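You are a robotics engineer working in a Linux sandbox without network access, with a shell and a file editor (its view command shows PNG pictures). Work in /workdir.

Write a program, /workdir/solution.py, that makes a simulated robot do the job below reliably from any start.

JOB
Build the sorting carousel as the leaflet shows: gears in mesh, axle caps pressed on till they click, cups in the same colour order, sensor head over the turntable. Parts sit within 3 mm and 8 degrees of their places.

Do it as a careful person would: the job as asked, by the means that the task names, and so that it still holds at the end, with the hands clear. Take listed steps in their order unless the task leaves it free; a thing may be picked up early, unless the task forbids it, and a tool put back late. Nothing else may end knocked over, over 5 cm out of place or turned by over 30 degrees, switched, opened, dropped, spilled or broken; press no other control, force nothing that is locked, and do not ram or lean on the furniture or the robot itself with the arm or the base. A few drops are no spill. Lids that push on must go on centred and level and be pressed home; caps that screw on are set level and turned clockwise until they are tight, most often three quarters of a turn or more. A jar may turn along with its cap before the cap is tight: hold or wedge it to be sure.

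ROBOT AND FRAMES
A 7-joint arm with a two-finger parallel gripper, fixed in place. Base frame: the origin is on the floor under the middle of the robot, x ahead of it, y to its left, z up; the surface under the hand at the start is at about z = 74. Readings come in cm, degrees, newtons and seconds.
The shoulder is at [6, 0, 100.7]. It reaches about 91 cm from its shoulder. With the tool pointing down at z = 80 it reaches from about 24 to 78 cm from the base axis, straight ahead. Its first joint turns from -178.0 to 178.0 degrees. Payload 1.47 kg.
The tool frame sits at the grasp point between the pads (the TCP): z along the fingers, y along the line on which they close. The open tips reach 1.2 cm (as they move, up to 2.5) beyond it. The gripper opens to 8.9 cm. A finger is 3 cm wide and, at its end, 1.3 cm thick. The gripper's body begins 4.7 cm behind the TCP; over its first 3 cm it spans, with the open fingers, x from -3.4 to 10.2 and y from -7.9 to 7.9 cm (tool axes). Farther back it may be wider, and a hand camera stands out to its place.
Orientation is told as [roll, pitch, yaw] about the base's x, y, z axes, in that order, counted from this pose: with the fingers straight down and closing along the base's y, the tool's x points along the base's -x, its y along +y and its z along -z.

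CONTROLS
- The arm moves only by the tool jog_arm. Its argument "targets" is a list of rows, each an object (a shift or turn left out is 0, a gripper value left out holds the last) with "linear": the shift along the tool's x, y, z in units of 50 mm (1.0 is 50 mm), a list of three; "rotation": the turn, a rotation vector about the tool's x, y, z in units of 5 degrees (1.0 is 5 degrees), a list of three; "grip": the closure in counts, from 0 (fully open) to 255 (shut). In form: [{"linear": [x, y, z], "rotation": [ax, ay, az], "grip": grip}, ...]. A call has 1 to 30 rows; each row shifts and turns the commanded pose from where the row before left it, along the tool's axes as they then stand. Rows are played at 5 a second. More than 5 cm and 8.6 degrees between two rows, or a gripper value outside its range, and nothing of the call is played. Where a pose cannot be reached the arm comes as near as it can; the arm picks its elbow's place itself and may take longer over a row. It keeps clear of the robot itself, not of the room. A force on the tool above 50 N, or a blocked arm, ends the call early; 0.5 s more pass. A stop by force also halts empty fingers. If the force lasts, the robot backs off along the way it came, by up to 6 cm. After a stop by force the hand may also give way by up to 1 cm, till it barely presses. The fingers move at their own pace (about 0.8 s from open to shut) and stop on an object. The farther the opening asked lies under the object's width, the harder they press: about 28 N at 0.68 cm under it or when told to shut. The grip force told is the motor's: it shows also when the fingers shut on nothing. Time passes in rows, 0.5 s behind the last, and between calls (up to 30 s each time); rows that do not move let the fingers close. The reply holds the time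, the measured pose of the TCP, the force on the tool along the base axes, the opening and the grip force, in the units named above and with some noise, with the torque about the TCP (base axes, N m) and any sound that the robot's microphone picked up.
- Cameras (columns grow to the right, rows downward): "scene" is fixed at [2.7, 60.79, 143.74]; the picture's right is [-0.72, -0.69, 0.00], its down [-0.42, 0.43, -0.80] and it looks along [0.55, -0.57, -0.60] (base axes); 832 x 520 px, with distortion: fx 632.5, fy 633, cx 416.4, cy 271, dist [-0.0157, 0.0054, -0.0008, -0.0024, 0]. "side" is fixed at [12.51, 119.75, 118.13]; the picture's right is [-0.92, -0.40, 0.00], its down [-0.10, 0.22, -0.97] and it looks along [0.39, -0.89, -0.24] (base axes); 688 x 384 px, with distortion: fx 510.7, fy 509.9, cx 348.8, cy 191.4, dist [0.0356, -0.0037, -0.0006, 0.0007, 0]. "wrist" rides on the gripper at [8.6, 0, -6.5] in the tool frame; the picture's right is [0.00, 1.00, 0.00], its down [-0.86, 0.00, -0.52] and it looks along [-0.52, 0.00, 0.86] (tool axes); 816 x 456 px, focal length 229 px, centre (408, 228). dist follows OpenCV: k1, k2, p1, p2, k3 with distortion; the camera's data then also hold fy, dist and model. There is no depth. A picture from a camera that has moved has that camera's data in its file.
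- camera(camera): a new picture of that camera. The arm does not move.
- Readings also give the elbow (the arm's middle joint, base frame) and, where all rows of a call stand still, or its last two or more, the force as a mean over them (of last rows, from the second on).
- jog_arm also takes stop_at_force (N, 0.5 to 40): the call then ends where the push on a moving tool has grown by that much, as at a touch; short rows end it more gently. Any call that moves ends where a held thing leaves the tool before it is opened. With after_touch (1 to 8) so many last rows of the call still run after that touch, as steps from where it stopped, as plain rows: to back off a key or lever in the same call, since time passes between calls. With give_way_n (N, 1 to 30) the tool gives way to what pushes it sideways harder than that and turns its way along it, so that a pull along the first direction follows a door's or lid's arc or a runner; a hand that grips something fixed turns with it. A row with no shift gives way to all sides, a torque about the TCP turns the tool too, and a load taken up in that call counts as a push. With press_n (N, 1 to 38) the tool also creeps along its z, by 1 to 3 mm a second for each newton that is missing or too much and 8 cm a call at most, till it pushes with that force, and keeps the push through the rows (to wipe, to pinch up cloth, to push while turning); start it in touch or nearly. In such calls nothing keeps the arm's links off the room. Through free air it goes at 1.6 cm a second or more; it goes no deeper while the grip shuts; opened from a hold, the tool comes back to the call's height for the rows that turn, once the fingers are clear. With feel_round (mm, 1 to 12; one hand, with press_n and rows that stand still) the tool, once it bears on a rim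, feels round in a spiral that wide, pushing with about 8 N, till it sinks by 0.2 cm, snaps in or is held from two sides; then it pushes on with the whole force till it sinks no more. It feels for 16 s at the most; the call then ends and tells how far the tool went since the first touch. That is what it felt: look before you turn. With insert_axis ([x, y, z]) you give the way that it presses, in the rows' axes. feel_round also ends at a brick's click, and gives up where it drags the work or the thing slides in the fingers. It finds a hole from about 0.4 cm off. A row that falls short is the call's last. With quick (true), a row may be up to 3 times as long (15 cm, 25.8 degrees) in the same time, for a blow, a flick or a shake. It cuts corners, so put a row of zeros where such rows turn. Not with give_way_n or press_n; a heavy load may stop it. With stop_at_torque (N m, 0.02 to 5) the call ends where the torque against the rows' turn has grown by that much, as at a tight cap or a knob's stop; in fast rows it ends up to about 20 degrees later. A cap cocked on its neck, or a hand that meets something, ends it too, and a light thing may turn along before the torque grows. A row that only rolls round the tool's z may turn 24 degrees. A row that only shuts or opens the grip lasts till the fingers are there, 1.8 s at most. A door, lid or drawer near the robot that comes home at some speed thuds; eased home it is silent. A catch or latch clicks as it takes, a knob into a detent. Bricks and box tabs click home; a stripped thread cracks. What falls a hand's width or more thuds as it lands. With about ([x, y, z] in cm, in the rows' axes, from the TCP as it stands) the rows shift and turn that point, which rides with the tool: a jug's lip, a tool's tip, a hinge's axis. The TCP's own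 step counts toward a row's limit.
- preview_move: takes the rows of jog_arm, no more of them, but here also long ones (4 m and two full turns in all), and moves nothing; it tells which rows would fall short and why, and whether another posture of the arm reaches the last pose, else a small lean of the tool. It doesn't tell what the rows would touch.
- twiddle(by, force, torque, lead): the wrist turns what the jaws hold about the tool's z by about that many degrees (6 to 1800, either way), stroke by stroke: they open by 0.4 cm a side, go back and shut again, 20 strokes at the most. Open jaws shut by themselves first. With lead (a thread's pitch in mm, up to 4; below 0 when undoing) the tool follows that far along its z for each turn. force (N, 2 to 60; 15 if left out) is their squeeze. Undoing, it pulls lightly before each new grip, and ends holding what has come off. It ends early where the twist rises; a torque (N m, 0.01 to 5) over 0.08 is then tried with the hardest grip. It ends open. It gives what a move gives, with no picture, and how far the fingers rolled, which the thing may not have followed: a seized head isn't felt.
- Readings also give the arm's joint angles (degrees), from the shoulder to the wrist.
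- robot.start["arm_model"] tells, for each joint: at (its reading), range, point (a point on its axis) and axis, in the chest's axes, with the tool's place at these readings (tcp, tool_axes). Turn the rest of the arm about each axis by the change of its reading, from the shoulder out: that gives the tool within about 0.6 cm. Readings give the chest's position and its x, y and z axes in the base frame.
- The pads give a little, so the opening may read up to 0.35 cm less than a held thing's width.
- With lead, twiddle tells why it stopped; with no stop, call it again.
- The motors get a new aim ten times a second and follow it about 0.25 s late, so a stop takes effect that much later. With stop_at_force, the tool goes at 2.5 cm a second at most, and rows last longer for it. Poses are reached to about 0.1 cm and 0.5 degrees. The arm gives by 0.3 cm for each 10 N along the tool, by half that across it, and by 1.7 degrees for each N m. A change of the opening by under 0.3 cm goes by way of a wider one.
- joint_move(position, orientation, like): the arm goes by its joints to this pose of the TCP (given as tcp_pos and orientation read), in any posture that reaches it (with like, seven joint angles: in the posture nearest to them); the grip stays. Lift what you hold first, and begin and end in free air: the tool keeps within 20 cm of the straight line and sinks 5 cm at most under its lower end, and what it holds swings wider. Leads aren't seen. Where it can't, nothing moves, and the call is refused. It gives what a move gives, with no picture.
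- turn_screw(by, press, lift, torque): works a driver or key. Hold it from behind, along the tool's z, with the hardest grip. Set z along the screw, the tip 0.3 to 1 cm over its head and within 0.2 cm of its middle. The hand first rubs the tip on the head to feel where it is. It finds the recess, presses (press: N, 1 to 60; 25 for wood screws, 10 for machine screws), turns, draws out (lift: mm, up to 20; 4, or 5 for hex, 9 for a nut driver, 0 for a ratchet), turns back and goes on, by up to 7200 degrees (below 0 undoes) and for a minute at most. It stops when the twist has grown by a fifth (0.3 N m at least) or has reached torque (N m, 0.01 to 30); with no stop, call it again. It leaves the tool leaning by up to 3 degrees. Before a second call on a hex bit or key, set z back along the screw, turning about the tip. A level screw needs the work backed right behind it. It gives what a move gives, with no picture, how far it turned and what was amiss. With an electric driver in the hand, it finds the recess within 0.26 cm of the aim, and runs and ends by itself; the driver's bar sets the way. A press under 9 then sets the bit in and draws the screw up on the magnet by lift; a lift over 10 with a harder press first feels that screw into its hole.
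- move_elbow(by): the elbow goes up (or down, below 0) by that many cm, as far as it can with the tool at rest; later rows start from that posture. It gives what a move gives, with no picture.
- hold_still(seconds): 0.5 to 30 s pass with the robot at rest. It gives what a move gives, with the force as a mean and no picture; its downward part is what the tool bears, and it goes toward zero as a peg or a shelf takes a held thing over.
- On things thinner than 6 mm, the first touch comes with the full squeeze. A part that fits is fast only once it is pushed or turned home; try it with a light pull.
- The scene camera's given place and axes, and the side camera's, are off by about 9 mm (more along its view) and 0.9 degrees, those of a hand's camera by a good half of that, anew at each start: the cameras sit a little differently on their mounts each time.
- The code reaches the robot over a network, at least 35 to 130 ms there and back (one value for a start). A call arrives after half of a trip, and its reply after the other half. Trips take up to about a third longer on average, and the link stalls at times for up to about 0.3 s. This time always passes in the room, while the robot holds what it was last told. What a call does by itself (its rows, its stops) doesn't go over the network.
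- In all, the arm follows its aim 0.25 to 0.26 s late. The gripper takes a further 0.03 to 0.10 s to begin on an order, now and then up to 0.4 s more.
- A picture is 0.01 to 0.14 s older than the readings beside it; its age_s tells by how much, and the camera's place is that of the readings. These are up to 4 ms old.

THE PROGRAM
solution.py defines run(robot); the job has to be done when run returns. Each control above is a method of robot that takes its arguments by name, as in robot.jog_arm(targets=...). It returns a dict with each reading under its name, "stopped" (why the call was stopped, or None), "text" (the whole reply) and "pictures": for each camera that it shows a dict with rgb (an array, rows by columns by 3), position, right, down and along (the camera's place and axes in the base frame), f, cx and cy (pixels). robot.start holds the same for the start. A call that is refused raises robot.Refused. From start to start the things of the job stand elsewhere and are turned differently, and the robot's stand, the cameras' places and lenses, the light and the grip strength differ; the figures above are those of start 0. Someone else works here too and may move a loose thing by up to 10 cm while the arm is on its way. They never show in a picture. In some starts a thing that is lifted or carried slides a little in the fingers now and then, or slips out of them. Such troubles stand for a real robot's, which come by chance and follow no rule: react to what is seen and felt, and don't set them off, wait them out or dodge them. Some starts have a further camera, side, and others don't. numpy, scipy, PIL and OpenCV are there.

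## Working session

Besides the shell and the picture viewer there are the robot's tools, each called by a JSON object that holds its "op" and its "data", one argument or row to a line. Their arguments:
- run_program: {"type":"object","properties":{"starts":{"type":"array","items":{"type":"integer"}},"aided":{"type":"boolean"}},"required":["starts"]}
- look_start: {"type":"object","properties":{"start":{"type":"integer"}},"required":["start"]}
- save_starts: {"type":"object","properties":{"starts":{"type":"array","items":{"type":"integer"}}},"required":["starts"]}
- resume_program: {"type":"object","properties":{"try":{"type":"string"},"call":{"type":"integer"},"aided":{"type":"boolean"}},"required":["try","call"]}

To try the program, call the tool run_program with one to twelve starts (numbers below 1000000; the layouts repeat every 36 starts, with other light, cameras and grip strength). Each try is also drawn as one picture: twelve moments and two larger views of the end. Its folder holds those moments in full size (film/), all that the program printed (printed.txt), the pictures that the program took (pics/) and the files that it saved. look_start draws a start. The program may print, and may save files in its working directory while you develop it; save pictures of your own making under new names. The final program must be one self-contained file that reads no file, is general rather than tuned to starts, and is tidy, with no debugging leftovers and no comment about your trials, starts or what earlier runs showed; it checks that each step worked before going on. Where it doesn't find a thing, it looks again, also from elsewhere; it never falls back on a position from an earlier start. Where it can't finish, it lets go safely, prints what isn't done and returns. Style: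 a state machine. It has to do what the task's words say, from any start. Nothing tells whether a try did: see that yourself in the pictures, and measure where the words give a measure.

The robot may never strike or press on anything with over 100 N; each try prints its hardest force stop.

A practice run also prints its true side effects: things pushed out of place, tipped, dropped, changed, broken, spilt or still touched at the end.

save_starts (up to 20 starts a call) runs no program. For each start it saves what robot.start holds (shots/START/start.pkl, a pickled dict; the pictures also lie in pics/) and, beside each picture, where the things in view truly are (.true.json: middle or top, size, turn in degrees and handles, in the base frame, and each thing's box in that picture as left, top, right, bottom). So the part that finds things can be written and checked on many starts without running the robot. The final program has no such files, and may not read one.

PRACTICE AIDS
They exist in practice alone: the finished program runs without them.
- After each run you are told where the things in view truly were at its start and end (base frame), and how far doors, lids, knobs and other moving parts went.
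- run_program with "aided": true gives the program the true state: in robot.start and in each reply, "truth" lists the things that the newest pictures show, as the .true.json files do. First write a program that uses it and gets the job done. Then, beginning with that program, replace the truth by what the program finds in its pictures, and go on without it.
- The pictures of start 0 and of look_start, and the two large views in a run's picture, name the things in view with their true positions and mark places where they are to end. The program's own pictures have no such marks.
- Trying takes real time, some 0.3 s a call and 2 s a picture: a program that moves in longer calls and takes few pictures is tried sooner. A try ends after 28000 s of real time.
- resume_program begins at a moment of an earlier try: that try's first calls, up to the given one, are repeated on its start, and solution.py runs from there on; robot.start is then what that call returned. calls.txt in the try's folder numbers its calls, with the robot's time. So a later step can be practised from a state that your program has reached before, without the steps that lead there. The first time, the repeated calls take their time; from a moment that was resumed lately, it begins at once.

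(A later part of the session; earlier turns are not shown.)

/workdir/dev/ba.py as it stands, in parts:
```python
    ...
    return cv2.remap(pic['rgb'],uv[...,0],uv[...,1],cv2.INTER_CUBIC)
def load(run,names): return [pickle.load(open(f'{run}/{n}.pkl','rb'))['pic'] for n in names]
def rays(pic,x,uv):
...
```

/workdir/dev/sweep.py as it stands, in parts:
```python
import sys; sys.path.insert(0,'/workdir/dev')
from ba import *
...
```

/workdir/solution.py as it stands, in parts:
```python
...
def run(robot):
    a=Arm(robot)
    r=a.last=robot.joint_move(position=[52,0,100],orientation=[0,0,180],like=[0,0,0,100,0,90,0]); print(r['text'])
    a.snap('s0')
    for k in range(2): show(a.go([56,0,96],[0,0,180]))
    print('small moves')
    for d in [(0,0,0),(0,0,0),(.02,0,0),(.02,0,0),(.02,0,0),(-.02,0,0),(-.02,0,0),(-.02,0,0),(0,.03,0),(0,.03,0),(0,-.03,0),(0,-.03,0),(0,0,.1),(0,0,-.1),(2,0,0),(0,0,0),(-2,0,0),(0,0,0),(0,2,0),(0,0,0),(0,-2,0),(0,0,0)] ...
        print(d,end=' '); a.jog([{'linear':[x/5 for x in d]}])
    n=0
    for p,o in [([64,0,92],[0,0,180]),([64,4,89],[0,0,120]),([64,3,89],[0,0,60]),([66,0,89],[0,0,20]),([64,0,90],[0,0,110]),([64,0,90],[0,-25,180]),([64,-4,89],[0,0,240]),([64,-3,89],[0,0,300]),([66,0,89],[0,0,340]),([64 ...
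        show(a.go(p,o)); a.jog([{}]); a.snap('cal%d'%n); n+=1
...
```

View /workdir/tmp/a.png

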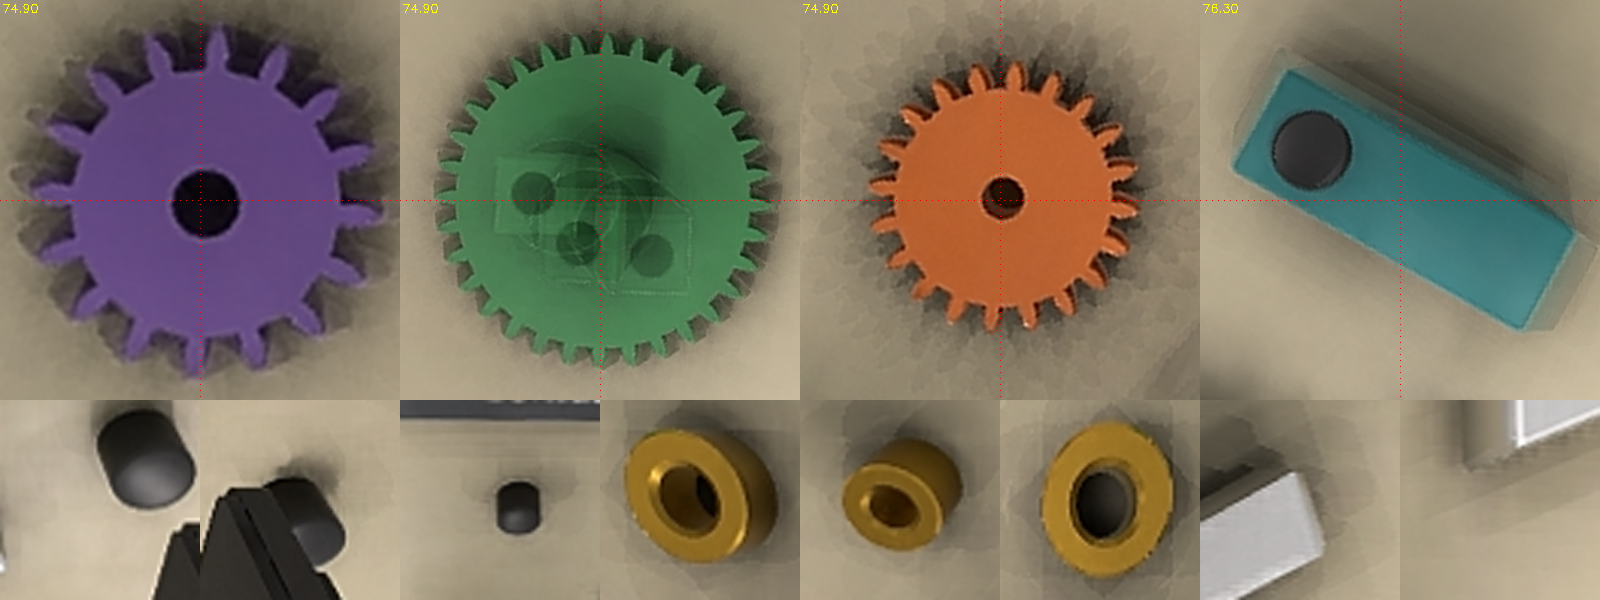

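```bash
mkdir -p /workdir/src; cd /workdir; cat > src/10_head.py <<'E'
"""Builds the sorting carousel of the leaflet, guided by the wrist camera.

Units are cm, degrees and newtons. A part's own frame has its origin in the middle of its
foot (on its bore, if it has one) and z up as the part stands in the finished carousel.
"""
import itertools

import cv2
import numpy as np
from scipy.spatial import ConvexHull, cKDTree
from scipy.spatial.transform import Rotation

UP = np.array([0.0, 0.0, 1.0])
TABLE = 74.0


# ---------------------------------------------------------------- geometry

class Pose:
    """A rigid placement: rotation matrix R and origin t."""

    def __init__(self, R=np.eye(3), t=(0, 0, 0)):
        self.R, self.t = np.asarray(R, float), np.asarray(t, float)

    def __call__(self, points):
        return np.asarray(points, float) @ self.R.T + self.t

    def __matmul__(self, other):
        return Pose(self.R @ other.R, self(other.t))

    def inverse(self):
        return Pose(self.R.T, -self.R.T @ self.t)

    def moved(self, by):
        return Pose(self.R, self.t + by)

    def raised(self, by):
        return self.moved(UP * by)

    def turned(self, rotation, about):
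        """This pose after a turn (rotation vector, degrees) about a point."""
        R = turn(rotation)
        return Pose(R @ self.R, R @ (self.t - about) + about)

    @property
    def yaw(self):
        return heading(self.R[:, 0])


def turn(vector):
    return cv2.Rodrigues(np.radians(np.asarray(vector, float)))[0]


def turn_between(a, b):
    """The rotation vector (degrees, outer axes) that takes rotation a to rotation b."""
    return Rotation.from_matrix(b @ a.T).as_rotvec(degrees=True)


def standing(x, y, z, yaw=0.0):
    return Pose(turn((0, 0, yaw)), (x, y, z))


def heading(v):
    return float(np.degrees(np.arctan2(v[1], v[0])))


def toward(angle):
    return np.array([np.cos(np.radians(angle)), np.sin(np.radians(angle)), 0.0])


def wrap(angle, period=360.0):
    return (angle + period / 2) % period - period / 2


def length(v):
    return np.linalg.norm(v, axis=-1)


def unit(v):
    return v / np.maximum(length(v), 1e-9)[..., None]


def circle(radius, at=(0, 0), count=32):
    a = np.arange(count) * 2 * np.pi / count
    return np.c_[np.cos(a), np.sin(a)] * radius + at


def rectangle(dx, dy, at=(0, 0), corner=0.0):
    """Counter-clockwise outline of a rectangle, with rounded corners if asked."""
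    points = []
    for k, sign in enumerate([(1, 1), (-1, 1), (-1, -1), (1, -1)]):
        a = np.radians(90 * k + np.linspace(0, 90, 5 if corner else 1))
        points.append(np.multiply(sign, (dx / 2 - corner, dy / 2 - corner))
                      + corner * np.c_[np.cos(a), np.sin(a)])
    return np.vstack(points) + at


def level(outline, z):
    return np.c_[outline, np.full(len(outline), z)]


def prism(outline, low, high, bevel=0.0):
    """The corners of an upright prism whose top edge may be bevelled."""
    if not bevel:
        return np.vstack([level(outline, low), level(outline, high)])
    middle, half = outline.mean(0), np.ptp(outline, axis=0) / 2
    top = middle + (outline - middle) * (half - bevel) / half
    return np.vstack([prism(outline, low, high - bevel), level(top, high)])


def box(x, y, z):
    return np.array(list(itertools.product(x, y, z)), float)


def along_loop(loop, spacing):
    """Evenly spaced points on a closed polyline, and its direction at each."""
    steps = np.roll(loop, -1, 0) - loop
    ends = np.cumsum(length(steps))
    count = max(8, int(ends[-1] / spacing))
    s = (np.arange(count) + 0.5) * ends[-1] / count
    i = np.searchsorted(ends, s)
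    directions = unit(steps[i])
    return loop[i] + steps[i] - directions * (ends[i] - s)[:, None], directions


class Solid:
    """A convex body."""

    def __init__(self, corners):
        self.corners = np.asarray(corners, float)
        self.planes = np.unique(ConvexHull(self.corners).equations.round(5), axis=0)

    def hides(self, points, eye, grow=-0.03):
        """Which points lie behind this body as seen from the eye."""
        start = points @ self.planes[:, :3].T + self.planes[:, 3] - grow
        change = self.planes[:, :3] @ eye + self.planes[:, 3] - grow - start
        with np.errstate(divide='ignore', invalid='ignore'):
            cross = -start / change
        enter = np.where(change < 0, cross, 0).max(1)
        leave = np.where(change >= 0, cross, 1).min(1)
        return np.maximum(enter, 0) < np.minimum(leave, 1)

    def outline(self, eye, spacing):
        """Points on the silhouette, the direction along it and a direction out of the body."""
        middle = self.corners.mean(0)
        ahead = unit(middle - eye)
        side = unit(np.cross(ahead, np.eye(3)[np.argmin(abs(ahead))]))
        rays = self.corners - eye
        flat = np.c_[rays @ side, rays @ np.cross(ahead, side)] / (rays @ ahead)[:, None]
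        loop = self.corners[cv2.convexHull(flat.astype(np.float32), returnPoints=False)[:, 0]]
        points, directions = along_loop(loop, spacing)
        return points, directions, unit(points - middle)

    def distance(self, points):
        """A lower bound on the points' distance from this body; below 0 inside it."""
        return (points @ self.planes[:, :3].T + self.planes[:, 3]).max(1)


class Shape:
    """What a thing looks like.

    bodies: convex bodies whose silhouettes show, each with its shade;
    rims: (outline, height, shade) of level edges that face up;
    cores: further bodies that only hide what is behind them.
    A shade is 1 where the inside of an edge is the brighter side, -1 where it is the darker
    side and 0 where either may be.
    """

    def __init__(self, bodies, rims=(), cores=(), spacing=0.1):
        self.bodies = [(Solid(corners), shade) for corners, shade in bodies]
        self.solids = [solid for solid, _ in self.bodies] + [Solid(c) for c in cores]
        self.spacing = spacing
        self.rims = []
        for outline, z, shade in rims:
            points, directions = along_loop(level(outline, z), min(spacing, np.ptp(outline) / 10))
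            self.rims.append((points, directions, np.cross(directions, UP), shade))
        self.corners = np.vstack([s.corners for s in self.solids] + [r[0] for r in self.rims])

    def edges(self, eye):
        """Points, directions, outward directions and shades of the edges seen from the eye."""
        found = [(*solid.outline(eye, self.spacing), shade) for solid, shade in self.bodies]
        found += self.rims
        points, directions, outward = (np.vstack([f[k] for f in found]) for k in range(3))
        shades = np.concatenate([np.full(len(f[0]), f[3]) for f in found])
        seen = ~self.hides(points, eye)
        return points[seen], directions[seen], outward[seen], shades[seen]

    def hides(self, points, eye, grow=-0.03):
        return np.any([solid.hides(points, eye, grow) for solid in self.solids], axis=0)
E
cat > src/20_kit.py <<'E'


# ---------------------------------------------------------------- the kit

MODULE = 0.25
BORE = 0.43
PLATE_SIZE = (28.0, 15.0)
PLATE_TOP = 1.0
# Plate frame: x from the mast's socket toward the crank, y away from the lettering.
AXLES = {'large': (-3.55, 0.0, 9.3), 'medium': (2.62, -2.05, 4.4),
         'small': (5.95, 1.0, 4.4), 'pinion': (9.25, -0.78, 7.3)}
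SOCKET = (-12.15, 0.0)
SOCKET_TOP = 3.0
TEETH = {'large': 32, 'medium': 20, 'small': 16, 'pinion': 14}
SEAT_RADIUS = 4.25
SEATS = [SEAT_RADIUS * toward(45 + 90 * k)[:2] for k in range(4)]


def gear_outline(teeth):
    pitch = MODULE * teeth / 2
    flank = np.array([(pitch - 0.31, 0.14), (pitch, 0.125), (pitch + 0.23, 0.05)])
    tooth = level(np.vstack([flank * (1, -1), flank[::-1]]), 0)
    return np.vstack([standing(0, 0, 0, 360 * k / teeth)(tooth)[:, :2] for k in range(teeth)])


def gear_shape(teeth, hub):
    disc = prism(circle(MODULE * teeth / 2 - 0.31), 0, 1)
    rims = [(gear_outline(teeth), 1, 0), (circle(BORE), 3.8 if hub else 1, -1)]
    if not hub:
        return Shape([], rims, [disc], 0.08)
    square = rectangle(1.6, 1.6)
    return Shape([(prism(square, 2.8, 3.8, 0.1), 0), (prism(circle(1.25), 1, 2.8), 0)],
                 rims, [disc], 0.08)


def cap_corners():
    profile = [(0.8, 0), (0.8, 1.2), (0.7, 1.38), (0.45, 1.52), (0.1, 1.6)]
    return np.vstack([level(circle(r), z) for r, z in profile])


def plate_shape():
    screws = list(itertools.product((-13.05, 13.05), (-6.45, 6.45)))
    bodies = [(prism(rectangle(*PLATE_SIZE, corner=0.8), 0, PLATE_TOP), -1)]
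    rims = [(rectangle(2.5, 2.5, SOCKET), SOCKET_TOP, 1), (rectangle(1.48, 1.48, SOCKET), SOCKET_TOP - 0.15, -1)]
    rims += [(circle(r, at), PLATE_TOP + 0.3, shade) for at in screws for r, shade in ((0.42, 1), (0.22, -1))]
    cores = [prism(rectangle(2.5, 2.5, SOCKET), PLATE_TOP, SOCKET_TOP - 0.15)]
    cores += [prism(circle(0.4, (x, y), 12), PLATE_TOP, top, 0.1) for x, y, top in AXLES.values()]
    return Shape(bodies, rims, cores, 0.25)


PLATE = plate_shape()
SHAPES = {
    'bush': Shape([(prism(circle(0.88), 0, 1.4), 0)], [(circle(BORE), 1.3, -1)], spacing=0.06),
    'cap': Shape([(cap_corners(), -1)], spacing=0.06),
    'large': gear_shape(TEETH['large'], True),
    'medium': gear_shape(TEETH['medium'], False),
    'small': gear_shape(TEETH['small'], False),
    'pinion': gear_shape(TEETH['pinion'], True),
    'turntable': Shape([(prism(circle(6.7, count=64), 0, 0.5), 0)],
                       [(circle(1.4), 3, 1), (circle(BORE), 3, -1)]
                       + [(circle(r, at), 1.1, s) for at in SEATS for r, s in ((2.1, -1), (2.4, 1))],
                       [prism(circle(1.4), 0.5, 3)], 0.2),
    'crank': Shape([(prism(rectangle(5, 2.6, (1.2, 0), 0.7), 0, 1, 0.1), -1),
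                    (prism(circle(0.7, (2.6, 0)), 1, 3.6, 0.2), 0)],
                   [(rectangle(1.66, 1.66), 1, -1)]),
    'cup': Shape([(prism(circle(2, count=48), 0, 2.4), 0)], [(circle(1.8, count=48), 2.4, -1)]),
    'mast': Shape([(np.vstack([prism(rectangle(1.4, 1.4), 0.12, 10.2, 0.12),
                               level(rectangle(1.16, 1.16), 0)]), 0)]),
    'head': Shape([(prism(rectangle(6.8, 2.4, (2.2, 0)), 0, 2.4, 0.05), 0)],
                  [(circle(0.8, (4.4, 0)), 2.42, 0)]),
}
E
cat > src/30_vision.py <<'E'


# ---------------------------------------------------------------- fitting shapes to pictures

GIVEN_MOUNT = Pose(np.array([[0, -0.8562, -0.5167], [1, 0, 0], [0, -0.5167, 0.8562]]), (8.62, 0, -6.455))


def tip_reach(opening):
    """How far the fingertips, which swing on links, reach beyond the grasp point."""
    return float(np.sqrt(5.5 ** 2 - (opening / 2 - 0.89) ** 2) - 3.0)


def finger_bodies(opening):
    """The pads, fingers, links and palm that stand in the wrist camera's picture."""
    tip, y = tip_reach(opening), opening / 2
    bodies = [box((-3.6, 3.6), (-5.5, 5.5), (-9, -4.7))]
    for side in (1, -1):
        bodies.append(box((-1.5, 1.5), side * np.array([y, y + 0.75]), (tip - 3, tip)))
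        bodies.append(box((-1.5, 1.5), side * np.array([y, y + 1.5]), (tip - 5, tip - 1)))
        bodies.append(np.vstack([box((-1.9, 1.9), side * np.array([y, y + 3.8]), (tip - 6, tip - 3.8)),
                                 box((-1.9, 1.9), side * np.array([1.0, 5.0]), (-7, -6))]))
    return [Solid(b) for b in bodies]


class View:
    """A wrist picture, with the tool's pose and the camera's mount on the tool."""

    def __init__(self, picture, tool, opening, mount):
        self.rgb = np.asarray(picture['rgb'], np.float32)
        self.focal = picture['f']
        self.centre = np.array([picture['cx'], picture['cy']]) - 0.5
        self.tool, self.mount = tool, mount
        self.fingers = finger_bodies(opening)
        self.smooth = cv2.GaussianBlur(self.rgb, (0, 0), 0.6)

    @property
    def camera(self):
        return self.tool @ self.mount

    def project(self, points, mount=None):
        camera = self.tool @ (mount or self.mount)
        q = (np.asarray(points) - camera.t) @ camera.R
        return q[..., :2] / np.maximum(q[..., 2:], 0.01) * self.focal + self.centre

    def shows(self, points, margin=4, grow=0.2):
        """Which points are in the picture and not behind the hand."""
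        pixels = self.project(points)
        seen = np.all((pixels > margin) & (pixels < np.array(self.rgb.shape[1::-1]) - 1 - margin), axis=1)
        in_tool = self.tool.inverse()(points)
        for body in self.fingers:
            seen[seen] = ~body.hides(in_tool[seen], self.mount.t, grow)
        return seen

    def sample(self, pixels, image=None):
        grid = pixels.astype(np.float32)
        return cv2.remap(self.smooth if image is None else image, grid[..., 0], grid[..., 1],
                         cv2.INTER_LINEAR, borderMode=cv2.BORDER_REPLICATE)

    def contrast(self, pixels, normals, shades):
        """The step in colour across edges; the last axis but one runs over the edges."""
        step = self.sample(pixels - 0.7 * normals) - self.sample(pixels + 0.7 * normals)
        any_step = np.sqrt((step ** 2).mean(-1))
        return np.where(step.sum(-1) * shades >= 0, any_step, 0.0)

    def edges(self, shape, pose, others=()):
        """The shape's visible edge points (own frame), their picture normals and shades."""
        eye = self.camera.t
        own, directions, outward, shades = shape.edges(pose.inverse()(eye))
        points = pose(own)
        seen = self.shows(points)
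        for other, place in others:
            back = place.inverse()
            seen[seen] = ~other.hides(back(points[seen]), back(eye), 0.0)
        pixels = self.project(points)
        along = unit(self.project(pose(own + 0.01 * directions)) - pixels)
        normals = np.c_[along[:, 1], -along[:, 0]]
        out = self.project(pose(own + 0.01 * outward)) - pixels
        normals *= np.where((normals * out).sum(1) < 0, -1, 1)[:, None]
        return own[seen], normals[seen], shades[seen]

    def nearest_edges(self, pixels, normals, shades, reach):
        """How far along each normal the picture's edge lies, and a weight for it."""
        offsets = np.linspace(-reach, reach, int(4 * reach) + 1)
        strength = self.contrast(pixels + offsets[:, None, None] * normals, normals[None], shades)
        inner = strength[1:-1]
        peaks = np.where((inner > strength[:-2]) & (inner >= strength[2:]), inner, 0)
        nearness = np.exp(-(offsets[1:-1, None] / (0.8 * reach)) ** 2)
        k, i = np.argmax(np.sqrt(peaks) * nearness, axis=0), np.arange(len(pixels))
        before, top, after = strength[k, i], strength[k + 1, i], strength[k + 2, i]
        fraction = np.clip(0.5 * (before - after) / np.minimum(before - 2 * top + after, -1e-6), -0.5, 0.5)
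        return offsets[k + 1] + fraction * (offsets[1] - offsets[0]), peaks[k, i] / (peaks[k, i] + 15)


class Fit:
    """A shape's pose in a picture. match is the share of its edges that the picture bears out."""

    def __init__(self, pose, match, count, numbers):
        self.pose, self.match, self.count, self.numbers = pose, match, count, numbers


def fit_edges(views, shape, model, numbers, spreads, reaches=(3, 3, 2, 2, 1.5, 1.5), others=()):
    """Moves a shape till its edges lie on those in the pictures.

    model(numbers) gives the shape's pose and the camera's mount (None: as it is); spreads say
    how far each number is expected to lie from zero.
    """
    numbers, spreads = np.array(numbers, float), np.array(spreads, float)
    match = count = 0
    for reach in reaches:
        pose, mount = model(numbers)
        nudged = [model(numbers + 1e-3 * e) for e in np.eye(len(numbers))]
        slopes, misses, weights = [], [], []
        for view in views:
            view.mount = mount or view.mount
            own, normals, shades = view.edges(shape, pose, others)
            if len(own) < 10:
                continue
            pixels = view.project(pose(own))
            miss, weight = view.nearest_edges(pixels, normals, shades, reach)
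            slopes.append(np.stack([((view.project(p(own), m) - pixels) * normals).sum(1) / 1e-3
                                    for p, m in nudged], axis=1))
            misses.append(miss)
            weights.append(weight)
        if not slopes:
            return Fit(pose, 0.0, 0, numbers)
        slope, miss, weight = np.vstack(slopes), np.concatenate(misses), np.concatenate(weights)
        step, left = np.zeros(len(numbers)), miss
        for _ in range(4):
            w = weight / (1 + (left / (0.3 * reach)) ** 2) ** 2
            step = np.linalg.solve(slope.T * w @ slope + np.diag(spreads ** -2),
                                   slope.T * w @ miss - numbers / spreads ** 2)
            left = miss - slope @ step
        numbers += step
        match, count = float(np.mean((abs(left) < 0.8) & (weight > 0.25))), len(miss)
    return Fit(model(numbers)[0], match, count, numbers)


def on_level(pose):
    """A model for fit_edges: the pose shifted along x and y, and turned about the vertical."""
    return lambda n: (pose.turned((0, 0, n[2]), pose.t).moved((n[0], n[1], 0)), None)
E
cat > dev/build.sh <<'E'
#!/bin/bash
cd /workdir; cat src/*.py > solution.py
E
chmod +x dev/build.sh; dev/build.sh
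cat > dev/viz.py <<'E'
import sys; sys.path.insert(0,'/workdir'); sys.path.insert(0,'/workdir/dev')
import pickle, numpy as np, cv2
import solution as S
from solution import *
np.set_printoptions(suppress=True,linewidth=200,precision=3)
def mkview(pic,mount,opening=8.87):
    C=Rotation.from_matrix(np.stack([pic['right'],pic['down'],pic['along']],1)).as_matrix()
    return View(pic,Pose(C,pic['position'])@GIVEN_MOUNT.inverse(),opening,mount)
def loadv(run,names,mount): return [mkview(pickle.load(open(f'{run}/{n}.pkl','rb'))['pic'],mount) for n in names]
def overlay(view,shape,pose,size=300,half=None,others=(),text=''):
    own,nrm,sh=view.edges(shape,pose,others)
    px=view.project(pose(shape.corners)); c=(px.min(0)+px.max(0))/2; half=half or min(300,np.ptp(px,axis=0).max()/2*1.15+4)
    k=size/2/half
    M=np.array([[k,0,size/2-k*c[0]],[0,k,size/2-k*c[1]]])
    im=cv2.warpAffine(view.rgb,M,(size,size),flags=cv2.INTER_CUBIC).clip(0,255).astype(np.uint8)[:,:,::-1].copy()
    if len(own):
        q=view.project(pose(own)); m,w=view.nearest_edges(q,nrm,sh,1.5)
        for p,mm,ww in zip(q*k+M[:,2],m,w):
            cv2.circle(im,tuple((p*16).astype(int)),12,(255,255,0) if abs(mm)<.8 and ww>.25 else (255,0,255),-1,cv2.LINE_AA,4)
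    cv2.putText(im,text,(2,12),0,0.4,(0,0,255),1,cv2.LINE_AA)
    return im
def grid(ims,cols,out='/workdir/tmp/a.png'):
    ims=list(ims)
    while len(ims)%cols: ims.append(np.zeros_like(ims[0]))
    cv2.imwrite(out,np.vstack([np.hstack(ims[i:i+cols]) for i in range(0,len(ims),cols)]))
E
cat > dev/geo_plate.py <<'E'
from viz import *
x=np.load('/workdir/tmp/x0.npy')
mount=GIVEN_MOUNT@Pose(turn(x[3:6]),x[:3])
V=loadv('/workdir/runs/006_start0',['s0']+[f'cal{i}' for i in range(11)],mount)
def model(n): return standing(66+n[0],-.45+n[1],74+n[2],-90+n[3]), GIVEN_MOUNT@Pose(turn(n[7:10]),n[4:7])
f=fit_edges(V,PLATE,model,np.r_[0,0,0,0,x[:6]],[5,5,1,5,1,1,1,1,1,1],(3,3,2,2,1.5,1.5,1.5))
print(f.numbers,f.match,f.count)
# per-group residuals
def groups(V,shape,pose,fn):
    R={}
    for v in V:
        own,nrm,sh=v.edges(shape,pose); q=v.project(pose(own)); m,w=v.nearest_edges(q,nrm,sh,1.5)
        J=np.stack([((v.project(pose(own+1e-3*e))-q)*nrm).sum(1)/1e-3 for e in np.eye(3)],1)
        for o,s,j,mm,ww in zip(own,sh,J,m,w): R.setdefault(fn(o,s),[]).append(np.r_[j,1,mm,ww])
    for k in sorted(R):
        a=np.array(R[k]); w=a[:,5].copy()
        for _ in range(5):
            d=np.linalg.solve(a[:,:4].T*w@a[:,:4]+np.eye(4)*.5,a[:,:4].T*w@a[:,4]); r=a[:,4]-a[:,:4]@d; w=a[:,5]/(1+(r/.4)**2)
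        print(k,len(a),'dxyz, bias px',d,'mad',np.median(abs(r)).round(2),'w',a[:,5].mean().round(2))
def fn(o,s):
    if o[2]>2: return ('socket',s)
    if o[2]>1.1: return ('screw',np.sign(o[0]),np.sign(o[1]),s)
    return ('edge',int(o[2]>.5),'x+' if o[0]>13.7 else 'x-' if o[0]<-13.7 else 'y+' if o[1]>0 else 'y-')
groups(V,PLATE,f.pose,lambda o,s:str(tuple(x if isinstance(x,str) else int(x) for x in fn(o,s))))
grid([overlay(V[i],PLATE,f.pose,700) for i in (1,4)],2)
E
cd dev; time python3 geo_plate.py
```

```text
[ 0.027 -0.037 -0.11   0.014  0.096 -0.355 -0.597 -0.133 -0.36  -0.394] 0.6645026178010471 4775
('edge', 0, 'y-') 218 dxyz, bias px [ 0.132 -0.025 -0.007 -0.535] mad 0.26 w 0.52
('edge', 1, 'x+') 540 dxyz, bias px [-0.011 -0.024 -0.02   0.338] mad 0.1 w 0.75
('edge', 1, 'x-') 496 dxyz, bias px [-0.046 -0.041 -0.037  0.911] mad 0.32 w 0.44
('edge', 1, 'y+') 1032 dxyz, bias px [-0.052  0.008 -0.033 -0.466] mad 0.41 w 0.48
('edge', 1, 'y-') 1084 dxyz, bias px [ 0.013  0.004  0.001 -0.019] mad 0.15 w 0.73
('screw', -1, -1, -1) 88 dxyz, bias px [ 0.038  0.047  0.059 -0.246] mad 0.15 w 0.86
('screw', -1, -1, 1) 110 dxyz, bias px [ 0.019  0.032  0.032 -0.107] mad 0.21 w 0.74
('screw', -1, 1, -1) 72 dxyz, bias px [ 0.064 -0.091  0.075 -0.226] mad 0.17 w 0.73
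('screw', -1, 1, 1) 90 dxyz, bias px [ 0.032 -0.08   0.032  0.032] mad 0.3 w 0.59
('screw', 1, -1, -1) 88 dxyz, bias px [-0.138 -0.008  0.028 -0.35 ] mad 0.18 w 0.57
('screw', 1, -1, 1) 110 dxyz, bias px [-0.102 -0.022 -0.002 -0.046] mad 0.3 w 0.49
('screw', 1, 1, -1) 64 dxyz, bias px [-0.054 -0.082 -0.011 -0.361] mad 0.18 w 0.48
('screw', 1, 1, 1) 80 dxyz, bias px [-0.043 -0.08  -0.023  0.03 ] mad 0.38 w 0.39
('socket', -1) 254 dxyz, bias px [-0.01  -0.038  0.192 -0.227] mad 0.23 w 0.58
('socket', 1) 449 dxyz, bias px [-0.011 -0.029  0.013  0.227] mad 0.26 w 0.74
real	0m2.105s
user	0m1.824s
sys	0m0.283s
```

View /workdir/tmp/a.png

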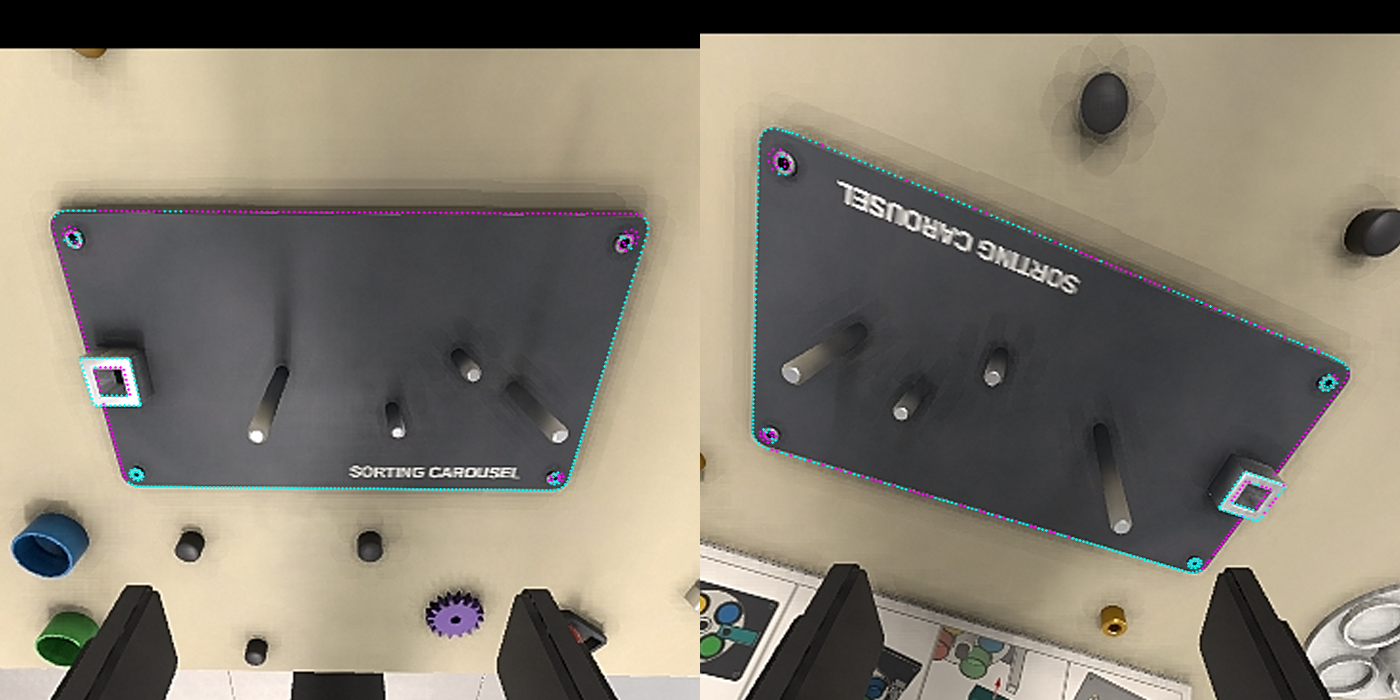

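```bash
cd /workdir; cat > dev/geofit.py <<'E'
from viz import *
from scipy.optimize import least_squares
def geofit(V,make,x0,sig,reaches=(2.5,2,1.5,1.5),verbose=True):
    """make(dict)->(shape,pose,mount or None)"""
    names=list(x0); x=np.array([x0[k] for k in names],float); xi=x.copy(); s=np.array([sig.get(k,.3) for k in names])
    def contour(x):
        d=dict(zip(names,x)); shape,pose,mount=make(d); out=[]
        for v in V:
            if mount is not None: v.mount=mount
            v.focal=228.8*(1+d.get('f',0)/100)
            own,n,sh=v.edges(shape,pose); out.append((v.project(pose(own)),n,sh))
        return out
    for reach in reaches:
        det=[]
        for v,(q,n,sh) in zip(V,contour(x)):
            if len(q)<5: det.append(None); continue
            m,w=v.nearest_edges(q,n,sh,reach); det.append((q+m[:,None]*n,n,w))
        def res(x):
            out=[]
            for d,(q,n,sh) in zip(det,contour(x)):
                if d is None: continue
                i=cKDTree(np.c_[q,n*4]).query(np.c_[d[0],d[1]*4])[1]
                out.append(((d[0]-q[i])*unit(n[i]+d[1])).sum(1))
            return np.concatenate(out)
        r0=res(x); w0=np.concatenate([d[2] for d in det if d is not None])
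        J=np.stack([(res(x+.02*e)-res(x-.02*e))/.04 for e in np.eye(len(x))],1)
        J[abs(J)>80]=0
        r=r0
        for _ in range(6):
            w=w0/(1+(r/(.3*reach))**2)**2; H=J.T*w@J+np.diag(s**-2.)
            d=np.linalg.solve(H,-J.T*w@r0-(x-xi)/s**2); r=r0+J@d
        x=x+d
    sd=np.sqrt(np.diag(np.linalg.inv(H)))*.3
    if verbose: print(' '.join(f'{k}={a:.3f}({b:.3f})' for k,a,b in zip(names,x,sd)),'| mad %.2f inl %.2f n %d'%(np.median(abs(r)),np.mean(abs(r)<.8),len(r)))
    return dict(zip(names,x))
E
cat > dev/geo_plate.py <<'E'
from geofit import *
V=loadv('/workdir/runs/006_start0',['s0']+[f'cal{i}' for i in range(11)],GIVEN_MOUNT)
def make(d):
    screws=list(itertools.product((-d['sx'],d['sx']),(-d['sy'],d['sy']))); so=(d['kx'],d['ky'])
    bodies=[(prism(rectangle(d['L'],d['W'],corner=d['cr']),0,1,d['bev']),-1)]
    rims=[(rectangle(d['ko'],d['ko'],so),d['kz'],1),(rectangle(d['ki'],d['ki'],so),d['kiz'],-1)]
    rims+=[(circle(r,at),d['sz'],s) for at in screws for r,s in((d['ro'],1),(d['ri'],-1))]
    cores=[prism(rectangle(2.4,2.4,so),1,2.6)]+[prism(circle(0.4,(x,y),12),1,t,0.1) for x,y,t in AXLES.values()]
    return Shape(bodies,rims,cores,.25),standing(d['x'],d['y'],d['z'],d['yaw']),GIVEN_MOUNT@Pose(turn((d['a'],d['b'],d['c'])),(d['mx'],d['my'],d['mz']))
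x0=dict(x=66,y=-.45,z=73.9,yaw=-90,mx=.1,my=-.34,mz=-.59,a=-.1,b=-.37,c=-.4,f=0,L=28,W=14.9,cr=.8,bev=.05,sx=13,sy=6.45,sz=1.3,ro=.42,ri=.2,kx=-12.15,ky=0,ko=2.5,ki=1.48,kz=3,kiz=2.95)
d=geofit(V,make,x0,dict(bev=.01))
pickle.dump(d,open('/workdir/tmp/plate.pkl','wb'))
x0=dict(d); x0['f']=0; d=geofit(V,make,x0,dict(bev=.001,f=.0001))
pickle.dump(d,open('/workdir/tmp/plate.pkl','wb'))
E
cd dev; time python3 geo_plate.py
```

```text
x=65.992(0.001) y=-0.425(0.001) z=73.919(0.009) yaw=-90.042(0.015) mx=0.093(0.005) my=-0.315(0.007) mz=-0.644(0.010) a=-0.042(0.010) b=-0.351(0.012) c=-0.413(0.012) f=0.053(0.034) L=28.222(0.008) W=14.942(0.005) cr=0.761(0.009) bev=0.050(0.003) sx=12.987(0.005) sy=6.399(0.003) sz=1.295(0.007) ro=0.407(0.002) ri=0.205(0.002) kx=-12.131(0.004) ky=-0.006(0.002) ko=2.561(0.004) ki=1.449(0.004) kz=2.982(0.007) kiz=3.009(0.007) | mad 0.15 inl 0.93 n 4810
x=65.992(0.001) y=-0.425(0.001) z=73.921(0.009) yaw=-90.043(0.015) mx=0.093(0.005) my=-0.311(0.007) mz=-0.635(0.008) a=-0.035(0.010) b=-0.352(0.012) c=-0.413(0.012) f=0.000(0.000) L=28.223(0.008) W=14.942(0.005) cr=0.761(0.009) bev=0.050(0.000) sx=12.988(0.005) sy=6.398(0.003) sz=1.295(0.007) ro=0.408(0.002) ri=0.204(0.002) kx=-12.130(0.004) ky=-0.006(0.002) ko=2.560(0.004) ki=1.448(0.004) kz=2.984(0.006) kiz=3.010(0.007) | mad 0.15 inl 0.93 n 4809
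real	0m44.168s
user	0m44.034s
sys	0m0.252s
```

```bash
cd /workdir; cat > dev/geo_parts.py <<'E'
from geofit import *
d=pickle.load(open('/workdir/tmp/plate.pkl','rb'))
mount=GIVEN_MOUNT@Pose(turn((d['a'],d['b'],d['c'])),(d['mx'],d['my'],d['mz']))
plate=standing(d['x'],d['y'],d['z'],d['yaw'])
R='/workdir/runs/006_start0'
L=lambda *a: loadv(R,[f'{n}{i}' for n in a for i in range(dict(turn=2,med=2,cal=11).get(n,4))],mount)
P=lambda d: standing(d['x'],d['y'],d.get('z',73.95),d.get('yaw',0))
which=sys.argv[1:]
if 'axle' in which:
  for k,(x,y,t) in AXLES.items():
    print(k,end=' ')
    geofit(L('cal'),lambda d:(Shape([(prism(circle(d['r'],(d['x'],d['y'])),d['t']-2,d['t'],.12),1)],[(circle(d['r2'],(d['x'],d['y'])),d['t'],1)],[prism(circle(.4,(d['x'],d['y'])),0,d['t']-1.9)],.06),plate,None),dict(x=x,y=y,t=t,r=.4,r2=.3),{})
if 'parts' in which:
  print('bush',end=' '); geofit(L('mast','large'),lambda d:(Shape([(prism(circle(d['r']),0,d['h']),0)],[(circle(d['ri']),d['hi'],-1),(circle(d['r']),d['h'],0)],spacing=.06),P(d),None),dict(x=54.5,y=-29.35,z=73.95,r=.88,h=1.4,ri=.43,hi=1.3),{})
  print('cup',end=' '); geofit(L('cup'),lambda d:(Shape([(prism(circle(d['r'],count=48),0,d['h']),0)],[(circle(d['ri'],count=48),d['h'],-1)]),P(d),None),dict(x=53.8,y=19.85,z=73.95,r=2,h=2.4,ri=1.8),{})
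  print('head',end=' '); geofit(L('head'),lambda d:(Shape([(prism(rectangle(d['L'],d['W']),0,d['h'],.05),0)],[(circle(d['r'],(d['lx'],0)),d['lz'],0)]),P(d),None),dict(x=54.8,y=-40.25,z=73.95,yaw=61,L=6.8,W=2.4,h=2.4,r=.8,lx=2.1,lz=2.42),{})
  print('crank',end=' '); geofit(L('crank'),lambda d:(Shape([(prism(rectangle(d['L'],d['W'],(0,0),d['cr']),0,d['h'],d['bev']),-1),(prism(circle(d['r'],(d['kx'],0)),1,d['kz'],d['kb']),0)],[(rectangle(d['s'],d['s'],(d['sx'],0)),d['h'],-1)]),P(d),None),dict(x=44.7,y=-19.25,z=73.95,yaw=55,L=5,W=2.6,cr=.7,h=1,bev=.1,r=.7,kx=1.5,kz=3.6,kb=.2,s=1.66,sx=-1.2),dict(bev=.03,kb=.03))
  print('mast',end=' '); geofit(L('mast'),lambda d:(Shape([(np.vstack([box((-d['L']/2+.12,d['L']/2-.12),(-d['W']/2,d['W']/2),(0,d['h'])),box((-d['L']/2,d['L']/2),(-d['W']/2+.12,d['W']/2-.12),(.12,d['h']-.12))]),0)],[(rectangle(d['L2'],d['W']),d['h'],1)]),P(d),None),dict(x=48.4,y=-31.95,z=73.95,yaw=83,L=10.2,W=1.4,h=1.4,L2=10),{})
  for n,k,x,y,yaw in [('small','small',46.6,-9.27,-72),('med','medium',73.42,-34.44,-95),('large','large',63.12,-28.86,-1),('pinion','pinion',65.9,-38.22,-69)]:
    N=TEETH[k]
    def make(d):
        p=MODULE*N/2; fl=np.array([(p-d['de'],d['w0']),(p,d['w1']),(p+d['ad'],d['w2'])]); t=level(np.vstack([fl*(1,-1),fl[::-1]]),0)
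        o=np.vstack([standing(0,0,0,d['ph']+360*j/N)(t)[:,:2] for j in range(N)])
        if 's' in d: return Shape([(prism(rectangle(d['s'],d['s']),d['hh'],d['H'],.1),0),(prism(circle(d['hr']),1,d['hh']),0)],[(o,1,0),(circle(d['ri']),d['H'],-1)],[prism(circle(p-.35),0,1)],.08),P(d),None
        return Shape([],[(o,1,0),(circle(d['ri']),1,-1)],[prism(circle(p-.35),0,1)],.08),P(d),None
    x0=dict(x=x,y=y,z=73.95,yaw=yaw,ph=0,de=.31,w0=.14,w1=.125,ad=.23,w2=.05,ri=.43)
    if k in('large','pinion'): x0.update(s=1.6,hh=2.8,H=3.8,hr=1.25)
    print(k,end=' '); geofit(L(n),make,x0,dict(yaw=1,ph=1 if 's' in x0 else .001))
  print('turn',end=' '); geofit(L('turn'),lambda d:(Shape([(prism(circle(d['R'],count=64),0,d['t']),0)],[(circle(d['hr']),3,1),(circle(d['ri']),3,-1)]+[(circle(r,d['sr']*toward(45+90*k)[:2]),d['sz'],s) for k in range(4) for r,s in((d['r0'],-1),(d['r1'],1))],[prism(circle(1.4),.5,3)],.2),P(d),None),dict(x=75.2,y=31.87,z=73.95,yaw=-71,R=6.7,t=.5,hr=1.4,ri=.43,sr=4.25,sz=1.1,r0=2.1,r1=2.4),dict(z=.02,yaw=2),(4,3,2,1.5,1.5))
  def cap(d):
    pr=[(d['r'],0)]+[(d['r']*np.cos(a),d['h']-d['e']+d['e']*np.sin(a)) for a in np.radians([0,25,50,75])]
    return Shape([(np.vstack([level(circle(r),z) for r,z in pr]),-1)],spacing=.06),P(d),None
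  for V,x,y in [(L('cal','cup'),54.1,10.5),(L('cal','small'),54.2,-1.9),(L('head','mast'),47.5,-39.4)]:
    print('cap',end=' '); geofit(V,cap,dict(x=x,y=y,z=73.95,r=.8,h=1.6,e=.4),dict(z=.02,x=1,y=1),(6,4,3,2,1.5,1.5))
E
cd dev; (python3 geo_parts.py axle > ../tmp/o1.txt 2>&1 &) ; time python3 geo_parts.py parts; cat ../tmp/o1.txt
```

```text
bush x=54.507(0.001) y=-29.368(0.001) z=73.924(0.004) r=0.885(0.001) h=1.349(0.005) ri=0.430(0.090) hi=1.300(0.090) | mad 0.28 inl 0.93 n 1803
cup x=53.744(0.002) y=19.869(0.001) z=73.909(0.003) r=1.973(0.001) h=2.365(0.002) ri=1.796(0.001) | mad 0.32 inl 0.84 n 1128
head x=54.809(0.002) y=-40.266(0.002) z=73.992(0.010) yaw=60.885(0.031) L=6.715(0.003) W=2.332(0.003) h=2.324(0.011) r=0.815(0.002) lx=2.086(0.003) lz=2.397(0.011) | mad 0.27 inl 0.92 n 1108
crank x=44.662(0.002) y=-19.301(0.002) z=73.969(0.009) yaw=54.939(0.046) L=5.079(0.006) W=2.590(0.006) cr=0.640(0.011) h=0.944(0.010) bev=0.073(0.006) r=0.750(0.002) kx=1.549(0.003) kz=3.516(0.013) kb=0.201(0.009) s=1.663(0.004) sx=-1.243(0.004) | mad 0.25 inl 0.79 n 1216
mast x=48.381(0.001) y=-31.962(0.002) z=73.977(0.003) yaw=82.652(0.007) L=10.195(0.003) W=1.367(0.001) h=1.379(0.003) L2=9.978(0.004) | mad 0.22 inl 0.91 n 1923
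small x=46.559(0.001) y=-9.269(0.001) z=73.914(0.003) yaw=-71.612(0.033) ph=0.000(0.000) de=0.314(0.002) w0=0.135(0.003) w1=0.130(0.002) ad=0.168(0.004) w2=0.045(0.004) ri=0.416(0.002) | mad 0.24 inl 0.95 n 1320
medium x=73.396(0.008) y=-34.425(0.004) z=73.829(0.031) yaw=-95.417(0.033) ph=-0.000(0.000) de=0.302(0.005) w0=0.150(0.003) w1=0.136(0.003) ad=0.173(0.007) w2=0.062(0.005) ri=0.419(0.003) | mad 0.15 inl 0.99 n 814
large x=63.078(0.001) y=-28.860(0.001) z=73.907(0.002) yaw=-1.270(0.148) ph=-0.161(0.148) de=0.311(0.001) w0=0.182(0.002) w1=0.128(0.002) ad=0.164(0.003) w2=0.050(0.003) ri=0.424(0.002) s=1.589(0.004) hh=2.839(0.006) H=3.860(0.004) hr=1.249(0.002) | mad 0.25 inl 0.92 n 3340
pinion x=65.913(0.001) y=-38.214(0.001) z=73.936(0.003) yaw=-69.164(0.030) ph=0.376(0.052) de=0.306(0.002) w0=0.131(0.003) w1=0.137(0.002) ad=0.191(0.004) w2=0.047(0.004) ri=0.426(0.002) s=1.583(0.003) hh=2.811(0.005) H=3.832(0.004) hr=1.260(0.001) | mad 0.27 inl 0.91 n 1754
turn x=75.161(0.001) y=31.880(0.001) z=73.947(0.006) yaw=-70.894(0.020) R=6.680(0.004) t=0.432(0.012) hr=1.387(0.003) ri=0.414(0.003) sr=4.300(0.003) sz=1.041(0.012) r0=2.020(0.002) r1=2.339(0.002) | mad 0.24 inl 0.91 n 1654
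cap x=53.861(0.004) y=10.349(0.003) z=73.949(0.005) r=0.921(0.003) h=1.848(0.018) e=0.571(0.037) | mad 0.95 inl 0.41 n 1805
cap x=53.779(0.004) y=-2.250(0.002) z=73.952(0.005) r=0.858(0.002) h=1.885(0.021) e=0.335(0.029) | mad 0.83 inl 0.48 n 1926
cap x=47.494(0.005) y=-39.458(0.005) z=73.949(0.006) r=0.873(0.005) h=1.394(0.031) e=0.500(0.052) | mad 1.01 inl 0.37 n 978
large x=-3.531(0.001) y=-0.003(0.001) t=9.261(0.003) r=0.401(0.001) r2=0.295(0.002) | mad 0.29 inl 0.81 n 1478
medium x=2.671(0.001) y=-2.029(0.002) t=4.339(0.004) r=0.392(0.001) r2=0.284(0.002) | mad 0.31 inl 0.72 n 1452
small x=6.019(0.002) y=0.997(0.002) t=4.364(0.004) r=0.389(0.001) r2=0.298(0.002) | mad 0.27 inl 0.84 n 1463
pinion x=9.339(0.001) y=-0.777(0.001) t=7.326(0.004) r=0.404(0.001) r2=0.283(0.002) | mad 0.31 inl 0.74 n 1415
real	0m41.580s
user	0m39.930s
sys	0m0.896s
```

```bash
cd /workdir/dev; cat > geo_cap.py <<'E'
from geo_parts import *
def cap(d):
    pr=[(d['r'],0)]+[(d['r']*np.cos(a),d['h']-d['e']+d['e']*np.sin(a)) for a in np.radians([0,25,50,75])]
    return Shape([(np.vstack([level(circle(r),z) for r,z in pr]),-1)],spacing=.06),P(d),None
ims=[]
for V,x,y in [(L('cal','cup'),53.9,10.3),(L('cal','small'),53.8,-2.2),(L('head','mast'),47.5,-39.4)]:
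    V=[v for v in V if v.shows(np.array([[x,y,75.]]),15,.6)[0]]
    # blob triangulation
    A=np.zeros((3,3));b=np.zeros(3)
    for v in V:
        u=v.project(np.array([x,y,74.8])); 
        for _ in range(4):
            r=int(1.6*229/length(v.camera.t-[x,y,75])); i,j=np.mgrid[-r:r+1,-r:r+1]; g=np.stack([j,i],-1)+u
            m=(v.sample(g).mean(-1)<95)&(i*i+j*j<r*r); u=g[m].mean(0)
        dd=unit(v.camera.R@np.r_[(u-v.centre)/v.focal,1]); M=np.eye(3)-np.outer(dd,dd); A+=M;b+=M@v.camera.t
    c=np.linalg.solve(A,b); print(c)
    d=geofit(V,cap,dict(x=c[0],y=c[1],z=73.93,r=.9,h=1.7,e=.4),dict(z=.01,x=1,y=1),(4,3,2,1.5,1.5))
    s,p,_=cap(d); V.sort(key=lambda v:length(v.camera.t-c)); ims+=[overlay(v,s,p,200) for v in V[:5]+V[-1:]]
grid(ims,6)
E
python3 geo_cap.py
```

```text
[53.534 10.392 74.511]
x=53.370(0.001) y=10.439(0.001) z=73.935(0.002) r=0.883(0.001) h=1.544(0.010) e=0.241(0.012) | mad 0.15 inl 0.96 n 1644
[53.726 -2.283 74.716]
x=53.544(0.001) y=-2.276(0.001) z=73.935(0.002) r=0.879(0.001) h=1.568(0.013) e=0.250(0.015) | mad 0.13 inl 0.96 n 1780
[ 47.474 -40.898  74.38 ]
x=47.280(0.001) y=-40.835(0.001) z=73.934(0.002) r=0.886(0.001) h=1.538(0.011) e=0.232(0.012) | mad 0.13 inl 0.96 n 891
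```

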